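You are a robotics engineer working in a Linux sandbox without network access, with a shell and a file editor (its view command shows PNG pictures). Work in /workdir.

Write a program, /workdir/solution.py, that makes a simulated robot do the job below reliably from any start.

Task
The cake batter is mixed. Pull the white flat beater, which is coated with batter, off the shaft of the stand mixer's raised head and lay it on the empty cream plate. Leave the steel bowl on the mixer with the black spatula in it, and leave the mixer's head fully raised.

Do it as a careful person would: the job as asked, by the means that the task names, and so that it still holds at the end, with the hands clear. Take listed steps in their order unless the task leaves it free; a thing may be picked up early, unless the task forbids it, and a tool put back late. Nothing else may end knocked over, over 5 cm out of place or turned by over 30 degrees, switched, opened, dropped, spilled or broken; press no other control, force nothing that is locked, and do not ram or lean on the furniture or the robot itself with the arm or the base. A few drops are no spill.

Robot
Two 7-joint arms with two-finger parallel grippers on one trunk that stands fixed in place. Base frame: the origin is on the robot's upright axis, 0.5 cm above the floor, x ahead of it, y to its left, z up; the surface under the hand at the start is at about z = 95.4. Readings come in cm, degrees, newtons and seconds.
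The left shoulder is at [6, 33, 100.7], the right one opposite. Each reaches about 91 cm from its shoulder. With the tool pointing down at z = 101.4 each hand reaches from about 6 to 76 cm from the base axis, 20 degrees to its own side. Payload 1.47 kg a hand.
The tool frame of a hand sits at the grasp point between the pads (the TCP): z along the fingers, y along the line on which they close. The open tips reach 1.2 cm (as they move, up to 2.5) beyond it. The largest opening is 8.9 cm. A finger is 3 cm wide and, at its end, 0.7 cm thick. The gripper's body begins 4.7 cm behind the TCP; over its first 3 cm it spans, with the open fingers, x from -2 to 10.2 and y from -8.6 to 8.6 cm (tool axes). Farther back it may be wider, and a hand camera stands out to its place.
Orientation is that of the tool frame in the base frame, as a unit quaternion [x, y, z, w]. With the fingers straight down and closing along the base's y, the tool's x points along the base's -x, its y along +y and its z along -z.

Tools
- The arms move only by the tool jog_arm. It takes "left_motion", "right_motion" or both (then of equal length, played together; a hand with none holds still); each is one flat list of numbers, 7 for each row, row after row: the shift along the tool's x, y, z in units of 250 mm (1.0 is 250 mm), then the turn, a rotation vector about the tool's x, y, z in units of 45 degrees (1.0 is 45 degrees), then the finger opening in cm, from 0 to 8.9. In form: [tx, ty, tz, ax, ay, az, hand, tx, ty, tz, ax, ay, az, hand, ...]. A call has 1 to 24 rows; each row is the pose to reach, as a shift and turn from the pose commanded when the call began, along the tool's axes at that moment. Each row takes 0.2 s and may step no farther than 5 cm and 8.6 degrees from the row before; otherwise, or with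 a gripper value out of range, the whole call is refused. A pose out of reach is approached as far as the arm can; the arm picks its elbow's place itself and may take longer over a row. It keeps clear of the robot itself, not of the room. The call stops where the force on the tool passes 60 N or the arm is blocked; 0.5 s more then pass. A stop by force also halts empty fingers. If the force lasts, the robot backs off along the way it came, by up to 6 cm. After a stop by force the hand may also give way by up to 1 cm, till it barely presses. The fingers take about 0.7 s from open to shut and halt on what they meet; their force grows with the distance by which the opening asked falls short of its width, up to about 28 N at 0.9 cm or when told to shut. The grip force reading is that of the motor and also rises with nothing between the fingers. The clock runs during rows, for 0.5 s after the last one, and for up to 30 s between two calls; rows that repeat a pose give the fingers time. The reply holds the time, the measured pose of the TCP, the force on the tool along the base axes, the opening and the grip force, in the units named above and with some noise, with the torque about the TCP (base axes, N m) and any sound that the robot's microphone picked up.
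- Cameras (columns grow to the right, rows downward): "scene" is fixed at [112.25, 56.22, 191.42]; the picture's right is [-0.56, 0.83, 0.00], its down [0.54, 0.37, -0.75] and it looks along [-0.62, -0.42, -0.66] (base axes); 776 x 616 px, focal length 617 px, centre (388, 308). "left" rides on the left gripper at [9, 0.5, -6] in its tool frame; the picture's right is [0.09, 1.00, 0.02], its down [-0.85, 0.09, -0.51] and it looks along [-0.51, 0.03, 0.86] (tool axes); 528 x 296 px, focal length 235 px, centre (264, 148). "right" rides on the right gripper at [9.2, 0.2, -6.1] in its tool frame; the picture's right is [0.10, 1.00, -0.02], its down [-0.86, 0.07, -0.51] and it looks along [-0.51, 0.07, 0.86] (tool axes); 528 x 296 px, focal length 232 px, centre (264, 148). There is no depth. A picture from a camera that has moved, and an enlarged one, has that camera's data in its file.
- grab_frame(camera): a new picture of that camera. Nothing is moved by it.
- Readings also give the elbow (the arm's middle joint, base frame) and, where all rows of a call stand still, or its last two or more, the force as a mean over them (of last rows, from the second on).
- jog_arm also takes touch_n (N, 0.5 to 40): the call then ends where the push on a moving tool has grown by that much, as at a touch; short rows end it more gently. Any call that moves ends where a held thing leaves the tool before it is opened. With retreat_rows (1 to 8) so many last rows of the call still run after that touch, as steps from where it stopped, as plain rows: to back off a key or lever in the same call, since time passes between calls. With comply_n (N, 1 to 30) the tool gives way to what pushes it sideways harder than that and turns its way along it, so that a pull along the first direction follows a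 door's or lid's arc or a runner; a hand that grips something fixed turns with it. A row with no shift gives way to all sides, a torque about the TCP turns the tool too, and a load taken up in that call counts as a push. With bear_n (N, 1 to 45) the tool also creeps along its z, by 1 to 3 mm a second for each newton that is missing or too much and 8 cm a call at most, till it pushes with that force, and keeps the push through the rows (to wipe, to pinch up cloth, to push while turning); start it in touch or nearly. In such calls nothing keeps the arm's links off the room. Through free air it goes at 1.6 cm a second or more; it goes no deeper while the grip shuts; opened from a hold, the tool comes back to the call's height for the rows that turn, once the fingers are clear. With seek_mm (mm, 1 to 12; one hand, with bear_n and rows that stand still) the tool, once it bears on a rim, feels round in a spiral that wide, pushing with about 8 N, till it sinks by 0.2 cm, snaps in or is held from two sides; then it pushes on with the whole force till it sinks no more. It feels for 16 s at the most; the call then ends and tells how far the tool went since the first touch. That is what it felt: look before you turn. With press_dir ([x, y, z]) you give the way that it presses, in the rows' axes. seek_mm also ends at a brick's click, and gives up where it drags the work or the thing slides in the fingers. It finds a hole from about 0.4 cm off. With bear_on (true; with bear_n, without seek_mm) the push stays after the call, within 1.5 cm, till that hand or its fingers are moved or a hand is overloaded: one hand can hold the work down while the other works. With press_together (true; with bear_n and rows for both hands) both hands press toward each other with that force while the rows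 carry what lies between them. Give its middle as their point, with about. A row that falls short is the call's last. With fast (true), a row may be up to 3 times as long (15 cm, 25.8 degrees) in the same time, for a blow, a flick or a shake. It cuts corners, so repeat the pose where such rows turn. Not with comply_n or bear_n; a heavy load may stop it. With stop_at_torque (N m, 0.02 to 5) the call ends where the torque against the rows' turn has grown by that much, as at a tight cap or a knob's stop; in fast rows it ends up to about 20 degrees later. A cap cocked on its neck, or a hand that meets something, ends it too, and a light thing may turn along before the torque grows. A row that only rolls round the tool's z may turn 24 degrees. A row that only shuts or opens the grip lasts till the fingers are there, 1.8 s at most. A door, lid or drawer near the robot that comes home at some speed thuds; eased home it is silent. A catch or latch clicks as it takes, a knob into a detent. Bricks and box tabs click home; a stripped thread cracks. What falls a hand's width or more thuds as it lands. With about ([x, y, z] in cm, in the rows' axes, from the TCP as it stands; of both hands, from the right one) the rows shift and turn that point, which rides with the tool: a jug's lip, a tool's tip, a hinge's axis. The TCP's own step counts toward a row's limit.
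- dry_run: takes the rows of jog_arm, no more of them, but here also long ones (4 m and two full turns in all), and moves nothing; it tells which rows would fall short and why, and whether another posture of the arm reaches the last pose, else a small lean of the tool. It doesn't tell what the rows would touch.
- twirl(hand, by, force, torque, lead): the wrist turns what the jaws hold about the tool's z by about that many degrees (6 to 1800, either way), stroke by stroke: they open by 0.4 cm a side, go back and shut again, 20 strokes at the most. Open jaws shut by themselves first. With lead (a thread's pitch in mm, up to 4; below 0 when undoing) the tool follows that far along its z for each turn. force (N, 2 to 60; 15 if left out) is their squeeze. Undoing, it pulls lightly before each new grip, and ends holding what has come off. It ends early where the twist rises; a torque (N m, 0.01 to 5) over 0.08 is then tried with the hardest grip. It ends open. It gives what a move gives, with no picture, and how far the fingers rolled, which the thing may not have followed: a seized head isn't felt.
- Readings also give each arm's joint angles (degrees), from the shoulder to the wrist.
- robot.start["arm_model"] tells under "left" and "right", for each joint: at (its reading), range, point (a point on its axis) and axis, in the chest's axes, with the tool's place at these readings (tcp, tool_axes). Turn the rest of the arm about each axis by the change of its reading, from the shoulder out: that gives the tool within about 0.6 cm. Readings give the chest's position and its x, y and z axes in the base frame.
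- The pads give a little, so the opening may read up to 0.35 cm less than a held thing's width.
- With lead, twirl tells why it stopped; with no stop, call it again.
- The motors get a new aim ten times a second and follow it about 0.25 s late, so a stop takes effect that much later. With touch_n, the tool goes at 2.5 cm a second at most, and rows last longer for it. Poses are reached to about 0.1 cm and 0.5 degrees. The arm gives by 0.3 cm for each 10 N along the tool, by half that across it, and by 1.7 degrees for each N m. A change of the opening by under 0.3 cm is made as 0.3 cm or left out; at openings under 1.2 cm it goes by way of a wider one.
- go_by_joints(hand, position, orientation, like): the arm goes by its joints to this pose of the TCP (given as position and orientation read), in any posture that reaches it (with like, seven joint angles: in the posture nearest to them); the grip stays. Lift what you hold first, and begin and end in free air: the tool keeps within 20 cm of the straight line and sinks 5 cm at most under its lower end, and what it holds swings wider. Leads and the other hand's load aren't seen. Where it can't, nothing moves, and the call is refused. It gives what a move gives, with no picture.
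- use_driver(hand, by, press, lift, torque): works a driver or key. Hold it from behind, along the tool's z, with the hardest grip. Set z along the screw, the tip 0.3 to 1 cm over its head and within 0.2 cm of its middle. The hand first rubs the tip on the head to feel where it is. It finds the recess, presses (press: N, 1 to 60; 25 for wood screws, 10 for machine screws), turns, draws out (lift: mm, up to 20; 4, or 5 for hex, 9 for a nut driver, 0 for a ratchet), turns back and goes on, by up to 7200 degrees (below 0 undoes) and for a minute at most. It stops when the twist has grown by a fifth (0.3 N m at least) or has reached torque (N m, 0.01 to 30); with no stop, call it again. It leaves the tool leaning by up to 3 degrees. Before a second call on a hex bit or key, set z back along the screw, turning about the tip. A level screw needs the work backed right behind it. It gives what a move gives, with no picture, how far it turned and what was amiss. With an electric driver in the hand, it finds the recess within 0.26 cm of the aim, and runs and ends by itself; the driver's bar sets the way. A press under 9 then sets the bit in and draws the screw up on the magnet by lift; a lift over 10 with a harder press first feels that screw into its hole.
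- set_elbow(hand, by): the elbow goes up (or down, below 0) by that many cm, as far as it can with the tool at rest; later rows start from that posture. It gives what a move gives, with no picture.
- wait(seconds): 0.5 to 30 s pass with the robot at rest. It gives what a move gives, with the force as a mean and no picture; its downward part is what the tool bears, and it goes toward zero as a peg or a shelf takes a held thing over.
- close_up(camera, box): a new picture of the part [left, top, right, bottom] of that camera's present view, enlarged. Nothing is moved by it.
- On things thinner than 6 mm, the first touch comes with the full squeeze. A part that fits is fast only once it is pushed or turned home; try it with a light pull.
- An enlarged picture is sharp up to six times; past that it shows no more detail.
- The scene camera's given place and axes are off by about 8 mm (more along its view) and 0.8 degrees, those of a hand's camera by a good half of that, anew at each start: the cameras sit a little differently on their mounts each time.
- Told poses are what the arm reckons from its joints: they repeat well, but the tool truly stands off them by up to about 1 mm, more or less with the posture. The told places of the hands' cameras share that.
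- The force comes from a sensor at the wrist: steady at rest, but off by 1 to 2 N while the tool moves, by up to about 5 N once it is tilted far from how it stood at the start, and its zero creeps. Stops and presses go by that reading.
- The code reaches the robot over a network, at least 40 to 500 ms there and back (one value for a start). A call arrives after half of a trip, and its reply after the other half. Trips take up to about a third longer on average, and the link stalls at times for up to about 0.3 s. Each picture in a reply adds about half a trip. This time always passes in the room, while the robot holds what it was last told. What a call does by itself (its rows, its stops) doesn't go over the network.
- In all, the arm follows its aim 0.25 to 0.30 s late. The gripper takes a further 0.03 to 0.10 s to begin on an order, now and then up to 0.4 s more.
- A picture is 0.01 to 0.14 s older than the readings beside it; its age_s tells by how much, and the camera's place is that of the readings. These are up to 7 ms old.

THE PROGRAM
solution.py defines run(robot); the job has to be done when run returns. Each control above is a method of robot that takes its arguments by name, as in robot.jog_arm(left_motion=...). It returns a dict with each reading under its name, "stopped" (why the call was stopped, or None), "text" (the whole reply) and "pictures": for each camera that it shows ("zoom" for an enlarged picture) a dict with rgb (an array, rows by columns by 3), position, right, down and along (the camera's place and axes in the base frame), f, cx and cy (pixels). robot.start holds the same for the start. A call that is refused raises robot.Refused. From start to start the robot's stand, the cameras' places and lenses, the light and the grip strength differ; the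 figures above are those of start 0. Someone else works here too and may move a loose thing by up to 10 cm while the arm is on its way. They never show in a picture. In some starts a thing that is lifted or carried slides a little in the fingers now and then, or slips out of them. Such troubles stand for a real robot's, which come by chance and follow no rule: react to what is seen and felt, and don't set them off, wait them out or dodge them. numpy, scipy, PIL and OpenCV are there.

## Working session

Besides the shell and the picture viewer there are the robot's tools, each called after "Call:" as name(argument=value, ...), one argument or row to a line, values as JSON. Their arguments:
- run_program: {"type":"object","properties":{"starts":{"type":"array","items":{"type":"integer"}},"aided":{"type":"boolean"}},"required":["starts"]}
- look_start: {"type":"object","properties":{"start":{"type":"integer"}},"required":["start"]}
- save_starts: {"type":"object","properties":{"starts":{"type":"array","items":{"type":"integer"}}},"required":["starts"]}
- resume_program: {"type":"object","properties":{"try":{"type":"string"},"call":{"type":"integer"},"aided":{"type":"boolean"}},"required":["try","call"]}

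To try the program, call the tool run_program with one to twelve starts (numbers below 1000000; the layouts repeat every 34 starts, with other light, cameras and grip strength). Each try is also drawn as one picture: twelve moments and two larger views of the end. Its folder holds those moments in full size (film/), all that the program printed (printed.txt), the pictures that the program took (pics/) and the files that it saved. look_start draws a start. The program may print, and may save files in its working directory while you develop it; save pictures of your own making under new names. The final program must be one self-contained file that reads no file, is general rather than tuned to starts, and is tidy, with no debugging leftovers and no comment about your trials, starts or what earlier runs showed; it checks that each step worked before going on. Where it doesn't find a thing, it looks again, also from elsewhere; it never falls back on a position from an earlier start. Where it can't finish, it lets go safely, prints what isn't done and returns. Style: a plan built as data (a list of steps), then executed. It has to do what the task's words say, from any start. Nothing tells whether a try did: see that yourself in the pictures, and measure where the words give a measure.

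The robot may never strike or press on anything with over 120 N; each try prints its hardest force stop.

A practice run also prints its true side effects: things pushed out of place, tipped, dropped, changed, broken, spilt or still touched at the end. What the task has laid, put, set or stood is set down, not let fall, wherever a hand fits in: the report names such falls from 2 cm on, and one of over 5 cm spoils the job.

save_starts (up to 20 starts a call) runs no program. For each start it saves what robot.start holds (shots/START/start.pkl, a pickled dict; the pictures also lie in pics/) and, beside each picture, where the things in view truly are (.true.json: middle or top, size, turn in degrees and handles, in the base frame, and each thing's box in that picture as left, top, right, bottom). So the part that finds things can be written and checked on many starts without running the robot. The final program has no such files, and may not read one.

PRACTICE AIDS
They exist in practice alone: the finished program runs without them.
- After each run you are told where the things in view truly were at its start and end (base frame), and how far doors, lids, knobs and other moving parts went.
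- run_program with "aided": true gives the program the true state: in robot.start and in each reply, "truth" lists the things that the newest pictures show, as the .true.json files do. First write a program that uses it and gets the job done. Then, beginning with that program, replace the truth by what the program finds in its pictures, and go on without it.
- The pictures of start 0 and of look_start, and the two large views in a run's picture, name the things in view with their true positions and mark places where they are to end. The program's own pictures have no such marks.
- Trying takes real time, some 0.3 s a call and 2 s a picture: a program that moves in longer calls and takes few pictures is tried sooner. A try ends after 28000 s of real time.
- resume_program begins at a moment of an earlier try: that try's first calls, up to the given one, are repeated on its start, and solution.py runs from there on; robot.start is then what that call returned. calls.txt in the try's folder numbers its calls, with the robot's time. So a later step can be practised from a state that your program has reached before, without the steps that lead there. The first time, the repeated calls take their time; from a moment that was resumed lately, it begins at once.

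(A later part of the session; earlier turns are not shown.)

```bash
cd /workdir && ls src dev && cat build.sh && wc -l src/*.py solution.py && cat dev/res3.py
```

```text
dev:
carry.py
e1.py
e2.py
e3.py
e4.py
e5.py
env.py
gstat.py
held.py
held2.py
held3.py
held4.py
inhand.py
inject.py
jumps.py
kin.py
last.py
lg.sh
lib.py
lone.py
m1.png
modes.py
mont.py
once.py
remix.py
res.py
res2.py
res3.py
shaft.py
slips.py
sum.sh
t.py
tab.py
unused.py
wrap.py
y1.py
y2.py
y3.py
y4.py
y5.py

src:
00_head.py
10_geom.py
20_shapes.py
25_vision.py
30_arm.py
40_plan.py
50_things.py
60_robot.py
70_job.py
#!/bin/sh
cd /workdir; cat src/*.py > solution.py; for f in "$@"; do cat dev/$f.py >> solution.py; done; python3 -m py_compile solution.py
    42 src/00_head.py
    55 src/10_geom.py
    69 src/20_shapes.py
   130 src/25_vision.py
    74 src/30_arm.py
   149 src/40_plan.py
   121 src/50_things.py
   190 src/60_robot.py
   544 src/70_job.py
  1490 solution.py
  2864 total

_init = Job.__init__
def init(job, robot):
    now = robot.start
    import glob
    def miss(d): return min(np.abs(np.subtract(c[3]['left_position'] + c[3]['right_position'], now['left_position'] + now['right_position'])).sum() for c in pickle.load(open(d + '/calls.pkl', 'rb')) if 'left_position' in c[3])
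    RUN = min(glob.glob('/workdir/runs/056_*'), key=miss).split('/')[-1]; START = RUN.split('start')[1]
    class R:
        start = pickle.load(open(f'/workdir/shots/{START}/start.pkl', 'rb'))
        def __getattr__(self, k): return getattr(robot, k)
    _init(job, R()); job.link.readings.update(now)
    F = pickle.load(open(f'/workdir/runs/{RUN}/fits.pkl', 'rb'))
    first = lambda who: [f for f in F if f['who'] == who]
    job.mixer = Mixer(*first('find_mixer')[-1]['result'][:2]); job.head = job.mixer.head
    job.plate = Plate(*first('spot_plate')[0]['result'][:2]); job.beater = job.mixer.seated
    f = first('measure_held')[0]; r = f['readings']; h = job.taker = getattr(job, f['taker'])
    for hand, v in zip((job.other(h), h), f['views'][1::-1]):
        P = pose(Rotation.from_quat(r[hand.name + '_orientation']).as_matrix(), r[hand.name + '_position'])
        hand.fix = np.linalg.inv(P) @ v['frame'] @ np.linalg.inv(hand.mount.frame); hand.slack = 0.2
        hand.opening = FULL_OPENING if now[hand.name + '_gripper_width'] > 5 else 0
    a = first('align')[0]; job.scene.fix = a['guesses'][0][0] @ np.linalg.inv(a['result'][0]); job.scene.slack = 0.5
    h.held = Beater(np.linalg.inv(P) @ f['result'][0], f['result'][1]); job.stage = Stage.HELD
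Job.__init__ = init
```

```bash
cd /workdir && cat src/00_head.py src/10_geom.py src/50_things.py src/60_robot.py
```

```text
"""Pull the flat beater off the stand mixer and lay it on the plate.

Things are found by fitting line drawings of them to the edges in the pictures. The mixer's head would sink under the
pull, so one hand steadies it while the other pulls; a hand that has to work alone braces its fingers against the
mixer's hub as it pulls. Lengths are in cm, angles in degrees, forces in N.
"""

from collections import namedtuple
from contextlib import suppress
from enum import Enum
from functools import cache
from itertools import product

import cv2
import numpy as np
from scipy import ndimage
from scipy.sparse.csgraph import dijkstra
from scipy.spatial.transform import Rotation

FULL_OPENING = 8.9
APPROACH_OPENING = 4.2
GRIP_AHEAD = 1.0  # from the TCP to the middle of the pads
GRIP_BELOW_MOUTH = 1.6
PULL_LENGTH = 3.0
STEADY_FORCE = 18
STEADIED_PULL = 45
LONE_PULL = 7.5  # what the raised head bears by itself
LEVER_PITCH = -13
SIDE_FORCE = {"left": 0, "right": 3.8}  # across the head while pulling: the arm then springs straight off the shaft
ARM_STIFFNESS = 28
HOVER = 9
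MOST_UPTURN = 0.25  # sine of the angle by which a carried beater may point upward
SIZE_RANGE = (0.78, 1.2)  # of the things against their drawings
ATTEMPTS = 8

LINK_RADII = (6.5, 7, 6, 6, 6.5, 6.5, 6, 5.5, 5, 4.5, 5, 5.5, 5.5, 5.5)
JOINT_WEIGHTS = np.array([0.6, 1.0, 0.5, 0.7, 0.3, 0.5, 0.25])
STRAIGHT_ELBOW = 35
TONE_MIX = np.float32([[0.33, 0.8, 0.8], [0.33, 0.8, -0.8], [0.33, -1.6, 0]])
RANDOM = np.random.default_rng(0)


# ---------------------------------------------------------------- geometry

X, Y, Z = np.eye(3)


def unit(v):
    v = np.asarray(v, float)
    return v / np.maximum(np.linalg.norm(v, axis=-1, keepdims=True), 1e-9)


def length(v):
    return np.linalg.norm(v, axis=-1)


def turn(axis, degrees):
    return Rotation.from_rotvec(np.multiply.outer(np.radians(degrees), axis)).as_matrix()


def pose(axes=np.eye(3), place=(0, 0, 0)):
    """A 4 x 4 rigid transform, or a stack of them."""
    axes = np.asarray(axes, float)
    frame = np.zeros(axes.shape[:-2] + (4, 4))
    frame[..., :3, :3], frame[..., :3, 3], frame[..., 3, 3] = axes, place, 1
    return frame


def pivot(point, rotation):
    return pose(rotation, point - rotation @ point)


def tool_axes(z, toward_camera):
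    y = unit(np.cross(z, toward_camera))
    return np.c_[np.cross(y, z), y, z]


def shifted(frame, by):
    return pose(frame[..., :3, :3], frame[..., :3, 3] + by)


def backed(frame, by):
    """The tool's pose drawn back along its fingers."""
    return shifted(frame, -by * frame[..., :3, 2])


def apply(frame, points):
    points = np.asarray(points, float)
    if points.ndim == 1:
        return frame[..., :3, :3] @ points + frame[..., :3, 3]
    return points @ np.swapaxes(frame[..., :3, :3], -1, -2) + frame[..., None, :3, 3]


def span(a, b, count):
    return np.linspace(np.asarray(a, float), np.asarray(b, float), count)


# ---------------------------------------------------------------- the things

class Thing:
    """Something that was found: its frame, and its size against the drawings above."""

    def __init__(self, frame, scale):
        self.frame, self.scale, self.place = frame, scale, frame[..., :3, 3]

    def at(self, *point):
        return apply(self.frame, self.scale * np.array(point, float))

    def moved(self, motion):
        return type(self)(motion @ self.frame, self.scale)


class Beater(Thing):
    """Origin at the sleeve's mouth, x across the blade's plane, y up the shaft."""

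    def middle(self):
        return self.at(0, -7.4, 0)

    def balls(self):
        rim = resampled(BLADE_RIM + SHOULDERS, 1.2)[0]
        inside = [(0, a, b) for a in (-7, -9, -11, -12.5) for b in (-3, -1, 1, 3)]
        centres = np.vstack([rim, inside, span((0, -0.8, 0), (0, -5, 0), 5)])
        radii = np.r_[np.full(len(centres) - 5, 0.6), np.ones(5)]
        return np.c_[apply(self.frame, self.scale * centres), self.scale * radii]

    def grasp(self, roll, pitch):
        """A tool pose on the sleeve, camera over the blade: rolled round it from square on, pitched to its mouth."""
        z = turn(Y, roll) @ turn(Z, pitch) @ X
        return self.frame @ pose(tool_axes(z, -Y), -GRIP_BELOW_MOUTH * self.scale * Y - GRIP_AHEAD * z)

    def swung(self, angle):
        """The beater in a tool's frame, after it has pivoted between the pads, away from the camera."""
        return self.moved(pivot(GRIP_AHEAD * Z, turn(Y, -angle)))

    def arcs(self, tools, angle):
        """Ways to some tool poses on which the held beater pivots back by an angle while its lowest point stays put."""
        steps = [self.swung(-part).balls()[:, :3] for part in np.linspace(angle, 0, 7)]
        way = [tools]
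        for after, before in zip(steps, steps[1:]):
            lowest = np.argmin(tools[:, 2, :3] @ (after + before).T, 1)
            way.insert(0, shifted(way[0], np.einsum("nij,nj->ni", tools[:, :3, :3], (after - before)[lowest])))
        return np.stack(way, 1)


def holds():
    """Frames that the beater can take in a tool's frame with its sleeve between the pads, in the order of its swing."""
    swing, roll, along, across = np.transpose(
        list(product(range(-30, 190, 4), range(-50, 51, 10), (0.2, 1.2, 2.2), (-0.5, 0.3, 1.1))))
    axes = turn(Y, -swing) @ np.c_[Z, -X, -Y]
    return pose(axes @ turn(Y, roll), GRIP_AHEAD * Z + along[:, None] * axes[..., 1] + across[:, None] * axes[..., 0])


def blade_evidence(views, frames, scale, tolerance):
    """How well the views together show the beater in each of the frames. Seen edge on, it would match any line."""
    total = 0
    for view in views:
        facing = np.sum(frames[:, :3, 0] * unit(view.frame[:3, 3] - Beater(frames, scale).middle()), 1)
        total += np.minimum(3 * np.abs(facing), 1) * view.match(beater_outline(1), frames, scale, tolerance)
    return total


class Head(Thing):
    """Origin at the mouth of the seated beater's sleeve, y up the shaft, z toward the nose."""

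    def sinking(self, angles):
        """The head's motion as it sinks on its hinge."""
        return pivot(self.at(0, 1, -15.4), turn(self.frame[:3, 0], angles))

    def body(self):
        s = self.scale
        return [box(self.frame, s * np.array((-5.9, 4.6, -23)), s * np.array((5.9, 15.4, 7.7)), 2.5),
                drum(self.at(0, 1.6, 1.55), self.at(0, 5, 1.55), 3.7 * s),
                drum(self.at(0, 2.6, 1.55), self.at(0, 5, 1.55), 4.9 * s),
                rod(self.at(0, -1.2, 0), self.at(0, 2, 0), 0.6)]

    def press(self, swing, tilt):
        """A tool pose with the edge of the shut fingertips on the nose."""
        axes = tool_axes(turn(Z, swing) @ turn(Y, tilt) @ X, Z)
        return self.frame @ pose(axes, self.scale * np.array((0, 11.3, 7.6)) + axes @ (1.5, 0, -2.5))


class Mixer(Thing):
    """Origin at the mouth of the seated beater's sleeve, y level toward the column, z up."""

    def __init__(self, frame, scale):
        super().__init__(frame, scale)
        self.head = Head(frame @ RAISED_HEAD, scale)
        self.seated = Beater(frame @ SEATED_BEATER, scale)
        self.across, self.up_shaft, self.to_nose = self.head.frame[:3, :3].T

    def block(self, low, high):
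        return box(self.frame, self.scale * np.array(low), self.scale * np.array(high))

    def stand(self):
        """Column, foot, bowl and spatula."""
        return [self.block((-5.5, 3.5, -34), (5.5, 18, -8.5)), self.block((-10.7, -17, -34), (10.7, 21, -30)),
                drum(self.at(0, -7.7, -34), self.at(0, -7.7, -12), 11.2 * self.scale),
                rod(self.at(-2.9, -14, -16.6), self.at(-5.8, -21.8, -4.8), 1.3)]

    def surroundings(self):
        """Room left for whatever else stands on the counter: behind the mixer, beyond it and past the board."""
        return [self.block((-18, 26, -34), (90, 90, 12)), self.block((20, -8, -34), (90, 90, -16)),
                self.block((-32, -160, -34), (90, -76, -12))]

    def worktop(self, height):
        return self.block((-32, -200, -130), (120, 200, -33.9 + height))


class Plate(Thing):
    """Origin at the middle of the rim."""

    def gap(self, frame, balls):
        """How high some balls in a frame are over the dish, or over the utensils that may lie round it."""
        centres = apply(frame, balls[:, :3]) - self.frame[:3, 3]
        surface = np.interp(length(centres[..., :2]) / self.scale, (5.5, 10.4, 12, 14), (-1.5, 0, 0, 4.5))
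        return np.min(centres[..., 2] - self.scale * surface - balls[:, 3], -1)


# ---------------------------------------------------------------- the robot

class Trouble(Exception):
    """A step did not work."""


class Refusal(Trouble):
    """A move was not made, because the robot or the planner saw no way to make it."""


class Link:
    """Makes the robot's calls and keeps its latest readings."""

    def __init__(self, robot):
        self.robot, self.readings = robot, dict(robot.start)

    def call(self, control, **arguments):
        try:
            reply = getattr(self.robot, control)(**arguments)
        except self.robot.Refused as refusal:
            raise Refusal(f"{control} was refused: {refusal}") from None
        self.readings.update(reply)
        return reply


class Camera:
    def __init__(self, link, name, slack):
        self.link, self.name, self.slack, self.fix = link, name, slack, np.eye(4)

    def view(self, picture):
        return View(picture, self.slack, self.fix)

    def picture(self):
        return self.link.call("grab_frame", camera=self.name)["pictures"][self.name]

    def look(self, at=None, radius=0):
        """A new view: the whole picture, or a close-up of a ball round a point if that is in sight."""
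        whole = self.view(self.picture())
        if at is None:
            return whole
        size, middle = np.array(whole.rgb.shape[1::-1]), whole.project(at)
        half = np.abs(whole.project(at + radius * np.vstack([np.eye(3), -np.eye(3)])) - middle).max() * size / size[1]
        if np.any(middle < 0) or np.any(middle > size) or half[1] > 0.4 * size[1]:
            return whole
        middle = np.clip(middle, half, size - half)
        reply = self.link.call("close_up", camera=self.name, box=[int(v) for v in (*(middle - half), *(middle + half))])
        return self.view(reply["pictures"]["zoom"])


class SceneCamera(Camera):
    def __init__(self, link):
        super().__init__(link, "scene", 1.5)

    def align(self, outline, thing):
        """Correct the camera's told place by the outline of a thing whose place the hand cameras have found."""
        view = View(self.picture(), 0)
        seen, _, match = best_fit(outline, [view], [(thing.frame, thing.scale)] * 4, (1.5, 1.5, 1.5, 0, 0, 0.8, 0),
                                  (1.5, 0.6, 0.25), pose(view.frame[:3, :3], thing.place))
        if match[0] > 0.45:
            self.fix, self.slack = thing.frame @ np.linalg.inv(seen), 0.5


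class Hand(Camera):
    """An arm with its gripper and camera. In a tight place it keeps the poses that lead out again."""

    def __init__(self, link, name):
        super().__init__(link, name, 0.6)
        self.arm, self.opening, self.held, self.way_out = Arm(link.readings, name), FULL_OPENING, None, []
        self.mount = View(link.robot.start["pictures"][name], 0, np.linalg.inv(self.pose))
        self.finger_views = [self.mount]

    def reading(self, what):
        return np.array(self.link.readings[f"{self.name}_{what}"], float)

    @property
    def pose(self):
        return pose(Rotation.from_quat(self.reading("orientation")).as_matrix(), self.reading("position"))

    @property
    def joints(self):
        return self.reading("joint angles")

    def carried(self):
        return np.vstack([gripper_balls(self.reading("gripper_width"))] + ([self.held.balls()] if self.held else []))

    def load(self):
        return unit(self.held.middle() - GRIP_AHEAD * Z)

    def shape(self, postures=None):
        """The arm as an obstacle, as it stands or in some postures."""
        centres, radii = self.arm.balls(self.joints[None] if postures is None else postures, self.carried())
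        return cluster(centres.reshape(-1, 3), np.tile(radii, len(centres)))

    def view(self, picture):
        return View(picture, self.slack, self.pose @ self.fix @ np.linalg.inv(self.pose))

    def calibrate(self):
        """Find where the camera truly sits from where it sees the open fingers."""
        self.finger_views = self.finger_views[-3:] + [View(self.picture(), 0, np.linalg.inv(self.pose))]
        guesses = [(pose(place=k * self.mount.frame[:3, 2]), 1) for k in (-1.5, -0.7, 0, 0.7, 1.5)]
        seen, _, match = best_fit(FINGERS_OUTLINE, self.finger_views, guesses, (0.3, 0.3, 0.3, 0, 0, 0, 0),
                                  (0.2, 0.1, 0.05))
        if match.max() > 0.3:
            self.fix, self.slack = np.linalg.inv(seen), 0.2

    def vantages(self, eyes, target):
        """Tool poses that put the camera at one of the eyes, facing the target, either way up."""
        poses = []
        for eye in eyes:
            along = unit(np.subtract(target, eye))
            right = unit(np.cross(along, Z))
            rolled = np.c_[right, np.cross(along, right), along] @ turn(Z, (-30, 0, 30, 150, 180, 210))
            poses += list(pose(rolled, eye) @ np.linalg.inv(self.mount.frame))
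        return np.array(poses)

    def is_empty(self):
        return self.reading("gripper_width") < 0.3

    def act(self, control, **arguments):
        reply = self.link.call(control, **arguments)
        if self.held and self.is_empty():
            self.held = None
            raise Trouble("the beater slipped out of the fingers")
        return reply

    def rows(self, shifts, turns=(0, 0, 0), **options):
        """One jog; shifts and turns are in the tool's axes."""
        shifts = np.array(shifts, float)
        table = np.c_[shifts / 25, np.broadcast_to(turns, shifts.shape) / 45, np.full(len(shifts), self.opening)]
        return self.act("jog_arm", **{f"{self.name}_motion": table.ravel().tolist()}, **options)

    def glide(self, target, step=2.0, **options):
        """Go straight to a pose; tells whether something stopped the hand."""
        for _ in range(6):
            change = np.linalg.inv(self.pose) @ target
            twist = Rotation.from_matrix(change[:3, :3]).as_rotvec(degrees=True)
            count = int(max(length(change[:3, 3]) / step, length(twist) / min(7, 5 * step))) + 1
            shares = np.arange(1, min(count, 24) + 1)[:, None] / count
            if self.rows(shares * change[:3, 3], shares * twist, **options)["stopped"]:
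                return True
            if count <= 24:
                break
        return False

    def reach(self, target, step=2.0, **options):
        if self.glide(target, step, **options) or length(self.pose[:3, 3] - target[:3, 3]) > 1:
            raise Trouble(f"the {self.name} hand did not get where it was sent")

    def nudge(self, by, tilt=0):
        """Shift the commanded pose a little (base axes) and tilt it about the pads, then rest; gives the force."""
        shares = np.array((0.5, 1, 1, 1, 1))[:, None]
        self.rows(shares * (by @ self.pose[:3, :3]), shares * tilt * Y, about=[0, 0, 1])
        return self.reading("contact_force")

    def settle(self):
        """Rest a moment; gives the force on the tool."""
        self.act("wait", seconds=0.5)
        return self.reading("contact_force")

    def set_fingers(self, opening):
        if opening != self.opening:
            self.opening = opening
            self.rows(np.zeros((3, 3)))

    def withdraw(self):
        while self.way_out:
            self.glide(self.way_out.pop(0), 1.2)

    def travel(self, space, goal):
        """Go to a posture along a free way, in short hops so that the arm keeps to that way."""
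        for margin in (3, 2.5, 2, 2, 1.5, 1):
            way = space.way(self.joints, goal, margin)
            if way and all(self.hop(hop) for leg in zip(way, way[1:])
                           for hop in space.hops(*leg, 18 if self.held else 40)):
                return
        raise Refusal(f"the {self.name} arm found no free way")

    def hop(self, joints):
        """Go to a nearby posture; tells whether the arm took that one, and not another with the same tool pose."""
        tool = self.arm.forward(joints[None])[0][0]
        try:
            stopped = self.act("go_by_joints", hand=self.name, position=tool[:3, 3].tolist(), like=joints.tolist(),
                               orientation=Rotation.from_matrix(tool[:3, :3]).as_quat().tolist())["stopped"]
        except Refusal:
            stopped = self.glide(tool)
        if stopped:
            raise Trouble(f"the {self.name} arm met something")
        return np.abs(self.joints - joints).max() < 20
```

```bash
cd /workdir && sed -n 1,290p src/70_job.py
```

```text
# ---------------------------------------------------------------- the job

class Stage(Enum):
    """Where the beater is."""

    ON_SHAFT = "still on the shaft"
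    UNDER_HEAD = "held under the mixer's head"
    HELD = "in the hand"
    LOOSE = "out of the hand, but was not seen on the plate"
    ASTRAY = "not well on the plate"
    ON_PLATE = "on the plate"


class Job:
    """What is known of the room, and the steps of the job."""

    def __init__(self, robot):
        self.link = Link(robot)
        self.scene, self.left, self.right = SceneCamera(self.link), Hand(self.link, "left"), Hand(self.link, "right")
        self.taker, self.stage = self.right, Stage.ON_SHAFT
        self.mixer = self.head = self.plate = self.beater = None
        self.grip = self.grip_postures = self.grasp = self.rest = self.laying = None

    # ---- moving about

    def other(self, hand):
        return self.left if hand is self.right else self.right

    def room(self, clutter=7):
        """The obstacles that stand still, with things up to some height lying anywhere on the counter."""
        if self.mixer is None:
            return [box(pose(), (25, -200, 0), (200, 200, 108)), box(pose(), (42, -200, 0), (200, 200, 152))]
        return self.head.body() + self.mixer.stand() + self.mixer.surroundings() + [self.mixer.worktop(clutter)]

    def space(self, hand, load=(0, 0, 0)):
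        obstacles = self.room() + [self.other(hand).shape()]
        if self.beater and not self.taker.held:
            balls = self.beater.balls()
            obstacles.append(cluster(balls[:, :3], balls[:, 3]))
        return Space(hand.arm, hand.carried(), obstacles, load)

    def travel(self, hand, goal):
        hand.withdraw()
        if hand.held:
            with suppress(Refusal):
                return hand.travel(self.space(hand, hand.load()), goal)
        hand.travel(self.space(hand), goal)

    def face(self, hand, target, eyes):
        """Bring a hand's camera to one of the eyes, the first ones being the better, if there is a way."""
        hand.set_fingers(FULL_OPENING)
        poses = hand.vantages(eyes, target)
        costs = np.repeat(15 * np.arange(len(eyes)), len(poses) // len(eyes))
        choice = self.space(hand).choose(poses[:, None], costs, hand.joints, 2.5)
        if choice:
            with suppress(Refusal):
                self.travel(hand, choice[1][0])
        hand.settle()

    def overlook(self, hand, target, bearing=0):
        """Bring a hand's camera over a place on the counter, from its shoulder's side."""
        home = unit((hand.arm.points[0] - target) * (1, 1, 0))
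        self.face(hand, target, [target + far * turn(Z, bearing + aside) @ home + up * Z
                                 for far in (24, 34, 44, 56) for aside, up in ((0, 30), (15, 40), (-15, 40))])

    def back_off(self):
        """After a setback: take the hands out of tight places, and see that the head has not sunk."""
        with suppress(Trouble):
            if self.taker.way_out and not self.taker.held:
                self.taker.set_fingers(3)
        for hand in (self.taker, self.other(self.taker)):
            with suppress(Trouble):
                hand.withdraw()
        if self.stage in (Stage.UNDER_HEAD, Stage.HELD) and not self.taker.held:
            self.stage = Stage.LOOSE
        elif self.stage is Stage.ON_SHAFT and self.grasp is not None:
            with suppress(Trouble):
                self.check_head()

    # ---- finding things

    def find_mixer(self):
        headings = [(turn(Z, heading), 0.96) for heading in (-8, 8, 24)]
        cameras = (self.left, self.right, self.scene)
        for height, aside, least in ((134, 0, 0.46), (145, 8, 0.42), (126, -8, 0.36)):
            for hand, y in ((self.right, -18), (self.left, 24)):
                self.face(hand, (62, 15 + aside, 118),
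                          [(x, y + aside, height + up) for x in (24, 28, 20) for up in (0, 5)])
                hand.calibrate()
            views = [camera.look() for camera in cameras]
            guesses = search(mixer_outline(2.5), views, (40, -10, 105), (92, 50, 145), headings, 14)
            frame, scale, _ = best_fit(mixer_outline(1), views, guesses, (1, 1, 1, 0, 0, 6, 0.05), (1, 0.5, 0.25))
            views = [camera.look(Mixer(frame, scale).at(0, -6, -6), 13) for camera in cameras]
            frame, scale, match = best_fit(mixer_outline(0.6), views, [(frame, scale)] * 3,
                                           (0.4, 0.4, 0.4, 0, 0, 2, 0.015), (0.3, 0.15, 0.1))
            if match.mean() > least:
                self.mixer = Mixer(frame, scale)
                self.head, self.beater = self.mixer.head, self.mixer.seated
                return
        raise Trouble("the mixer was not found")

    def spot_plate(self, known=None):
        """Look for the plate's rim in front of the mixer, or round where it was; gives the plate or None."""
        views = [camera.look() for camera in (self.left, self.right, self.scene)]
        if known:
            middle, extent, sizes, spread = known.place, (18, 18, 0), (known.scale,), (1, 1, 0, 0, 0, 0, 0)
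        else:
            middle, extent = self.mixer.at(3, -47, -30.7), (30, 27, 0.75)
            sizes, spread = self.mixer.scale * np.array((0.95, 1.05)), (1, 1, 0.6, 0, 0, 0, 0.03)
        guesses = search(plate_outline(2), views, middle - extent, middle + extent,
                         [(np.eye(3), size) for size in sizes])
        frame, scale, match = best_fit(plate_outline(1), views, guesses, spread, (1, 0.5, 0.25))
        seen = match.max() > 0.5 if known else np.median(match) > 0.55
        return Plate(frame, scale) if seen else None

    def find_plate(self):
        for aside, bearing in ((0, 0), (-12, 25), (12, -25)):
            self.overlook(self.right, self.mixer.at(3, aside - 44, -31), bearing)
            self.right.calibrate()
            if aside:
                self.overlook(self.left, self.mixer.at(3, aside - 44, -31))
            self.plate = self.spot_plate()
            if self.plate:
                rim = hoop(apply(np.linalg.inv(self.mixer.frame), self.plate.place),
                           PLATE_RADIUS * self.plate.scale, X, Y)
                self.scene.align(np.vstack([mixer_outline(1), edge(rim / self.mixer.scale, 1)]), self.mixer)
                return
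        raise Trouble("the plate was not found")

    def look_round(self, what, spot):
        """Spot a thing near the plate, bringing the free hand's camera over it from several sides if need be."""
        for bearing in (None, 0, 25, -25):
            if bearing is not None:
                self.overlook(self.other(self.taker), self.plate.place, bearing)
            thing = spot()
            if thing:
                return thing
        raise Trouble(f"{what} was lost from sight")

    def plate_has_moved(self):
        plate = self.look_round("the plate", lambda: self.spot_plate(self.plate))
        has_moved = length(plate.place - self.plate.place) > 2
        if has_moved:
            self.plate = plate
        return has_moved

    def measure_beater(self, guess, views, spread, least):
        """Fit the beater closely, near a guess."""
        frame, scale, match = best_fit(beater_outline(0.5), views, [(guess.frame, guess.scale)] * 3, spread,
                                       (0.8 * spread[0], 0.2, 0.1))
        if match.mean() < least:
            raise Trouble("the beater is not where it was expected")
        return Beater(frame, scale)

    def spot_held(self):
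        """See how the beater sits in the fingers, where it may have pivoted, rolled or slid; gives it or None."""
        hand, scale = self.taker, self.taker.held.scale
        pads = apply(hand.pose, GRIP_AHEAD * Z)
        views = [hand.look(), self.other(hand).look(), self.scene.look(pads, 16)]
        sectors = np.split(hand.pose @ holds(), 11)
        guesses = [frames[blade_evidence(views, frames, scale, 0.4).argmax()] for frames in sectors]
        frames = np.array([fit(beater_outline(0.7), views, guess, scale, (0.3, 0.3, 0.03, 4, 0, 3, 0), (0.3, 0.12),
                               pose(tool_axes(hand.pose[:3, 1], guess[:3, 1]), pads))[0]
                           for guess in guesses + [hand.pose @ hand.held.frame]])
        evidence = blade_evidence(views, frames, scale, 0.2)
        return Beater(np.linalg.inv(hand.pose) @ frames[evidence.argmax()], scale) if evidence.max() > 0.55 else None

    def measure_held(self):
        self.taker.held = self.spot_held() or self.taker.held

    def beater_has_shifted(self):
        before = self.taker.held.middle()
        self.taker.held = self.look_round("the beater", self.spot_held)
        return length(self.taker.held.middle() - before) > 1

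    def likely_lyings(self):
        """Guesses at the loose beater: where it was last known to be, then wherever it is seen from several sides."""
        flat = [(turn(Z, heading) @ turn(Y, face), self.beater.scale)
                for heading in range(0, 360, 15) for face in (-90, 90)]
        middle, extent = self.mixer.at(-3, -40, -31.3), (28, 28, 0.75)
        self.overlook(self.taker, self.beater.middle() if self.stage is Stage.ASTRAY else self.plate.place)
        yield self.beater
        for bearing in (0, 30, -30):
            self.overlook(self.taker, middle, bearing)
            views = [camera.look() for camera in (self.taker, self.scene)]
            guesses = search(beater_outline(1.5), views, middle - extent, middle + extent, flat, 6)
            yield Beater(*best_fit(beater_outline(1), views, guesses, (1, 1, 1, 8, 8, 8, 0), (1, 0.5, 0.25))[:2])

    def find_beater(self):
        for guess in self.likely_lyings():
            views = [camera.look(guess.middle(), 13) for camera in (self.taker, self.scene)]
            with suppress(Trouble):
                self.beater = self.measure_beater(guess, views, (1, 1, 1, 8, 8, 8, 0), 0.42)
                return
        raise Trouble("the beater was not found")

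    def check_beater(self):
        self.plate = self.spot_plate(self.plate) or self.plate
        off = self.beater.middle() - self.plate.place
        if length(off[:2]) < 4.5 * self.plate.scale and abs(off[2]) < 2.5:
            self.stage = Stage.ON_PLATE
            return
        self.stage = Stage.ON_SHAFT if length(self.beater.place - self.mixer.place) < 3 else Stage.ASTRAY
        raise Trouble(f"the beater is {self.stage.value}")

    # ---- the mixer's head

    def head_has_sunk(self):
        """Compare the head in the scene camera's picture with how it stood at the start."""
        raised, angles = self.mixer.head, np.arange(0, 57, 0.5)
        outline = self.scene.view(self.link.robot.start["pictures"]["scene"]).trace(raised.body()[0])
        match = self.scene.look().match(outline, raised.sinking(angles), 1, 0.2) if len(outline) > 100 else np.zeros(1)
        has_sunk = match.max() > max(match[0] + 0.15, 0.4)
        self.head = raised.moved(raised.sinking(angles[match.argmax()])) if has_sunk else raised
        return has_sunk

    def reach_nose(self, others):
        """Bring the shut left fingers in front of the head's nose."""
        hand, head = self.left, self.head
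        hand.set_fingers(0)
        leans = list(product((-30, -15, 0, 15, 30), (9, 16, 24, 32)))
        routes = [[shifted(head.press(*lean), k * head.frame[:3, 2]) for k in (3.5, 6)] for lean in leans]
        space = Space(hand.arm, hand.carried(), self.room() + [others])
        choice = space.choose(routes, [abs(swing) + abs(tilt - 24) for swing, tilt in leans], hand.joints, 1.0)
        if choice is None:
            raise Trouble("the mixer's head is out of reach")
        self.travel(hand, choice[1][1])
        return routes[choice[0]][0]

    def press_nose(self, over):
        """Touch the nose and press the head back against its stop."""
        hand, (_, up_shaft, to_nose) = self.left, self.head.frame[:3, :3].T
        hand.way_out = [over, backed(over, 14)]
        hand.reach(over)
        wanted = hand.settle() + STEADY_FORCE * unit(to_nose - 0.2 * up_shaft)
        if not hand.glide(shifted(over, -5 * to_nose), 0.25, touch_n=5):
            raise Trouble("the fingers did not meet the mixer's head")
        lacking = wanted - hand.reading("contact_force")
        for _ in range(12):
            lacking = wanted - hand.nudge(-lacking / ARM_STIFFNESS)
            if lacking @ to_nose < 3:
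                return
        if lacking @ to_nose > STEADY_FORCE / 2:
            raise Trouble("the mixer's head gives way")

    def steady_head(self):
        over = self.reach_nose(self.right.shape(self.grip_postures[:5]))
        self.measure_beater(self.beater, [self.scene.look(self.beater.middle(), 12)], (0.3, 0, 0, 0, 0, 0, 0), 0.2)
        self.press_nose(over)

    def release_head(self):
        self.left.withdraw()

    def check_head(self):
        if self.head_has_sunk():
            self.press_nose(self.reach_nose(self.right.shape()))
            self.release_head()
            if self.head_has_sunk():
                raise Trouble("the mixer's head has sunk")

    # ---- taking the beater

    def lift(self):
        return self.mixer.frame[:3, :3] @ (0, -2, 6)

    def try_grips(self, hand, grips, best, exits, room):
        """Settle on the (roll, pitch) near the best one with which the hand can get to the sleeve and away again."""
        grasps = [self.beater.grasp(*grip) for grip in grips]
        routes = [[backed(grasp, back) for back in (0, 7, 15, 7)] + [shifted(grasp, by) for by in exits]
                  for grasp in grasps]
        space = Space(hand.arm, gripper_balls(APPROACH_OPENING), room)
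        choice = space.choose(routes, 8 * np.abs(np.subtract(grips, best)).sum(1), hand.joints, 0.7)
        if choice:
            self.taker, self.grip, self.grip_postures = hand, grips[choice[0]], choice[1]
        return choice is not None

    def choose_grip(self):
        """The right hand takes the beater if it can; the farther the plate, the more it has to lean over it."""
        off = -PULL_LENGTH * self.mixer.up_shaft
        distance = length(self.plate.place - self.right.arm.points[1])
        leaning = np.interp(distance, (70, 84), (27, 45)), np.interp(distance, (76, 86), (6, -4))
        options = ((self.right, list(product(range(24, 55, 6), (-6, 0, 6, 12))), leaning),
                   (self.left, list(product(range(28, 34), (LEVER_PITCH,))), (30, LEVER_PITCH)),
                   (self.left, list(product(range(12, 49, 6), (LEVER_PITCH,))), (30, LEVER_PITCH)))
        if not any(self.try_grips(*option, (off, off + self.lift()), self.room()) for option in options):
            raise Trouble("the beater is out of reach")

    def choose_grip_from_above(self):
        x, y, z = -self.beater.frame[2, :3]
        plumb = np.degrees((np.arctan2(-z, x), np.arcsin(y)))
```

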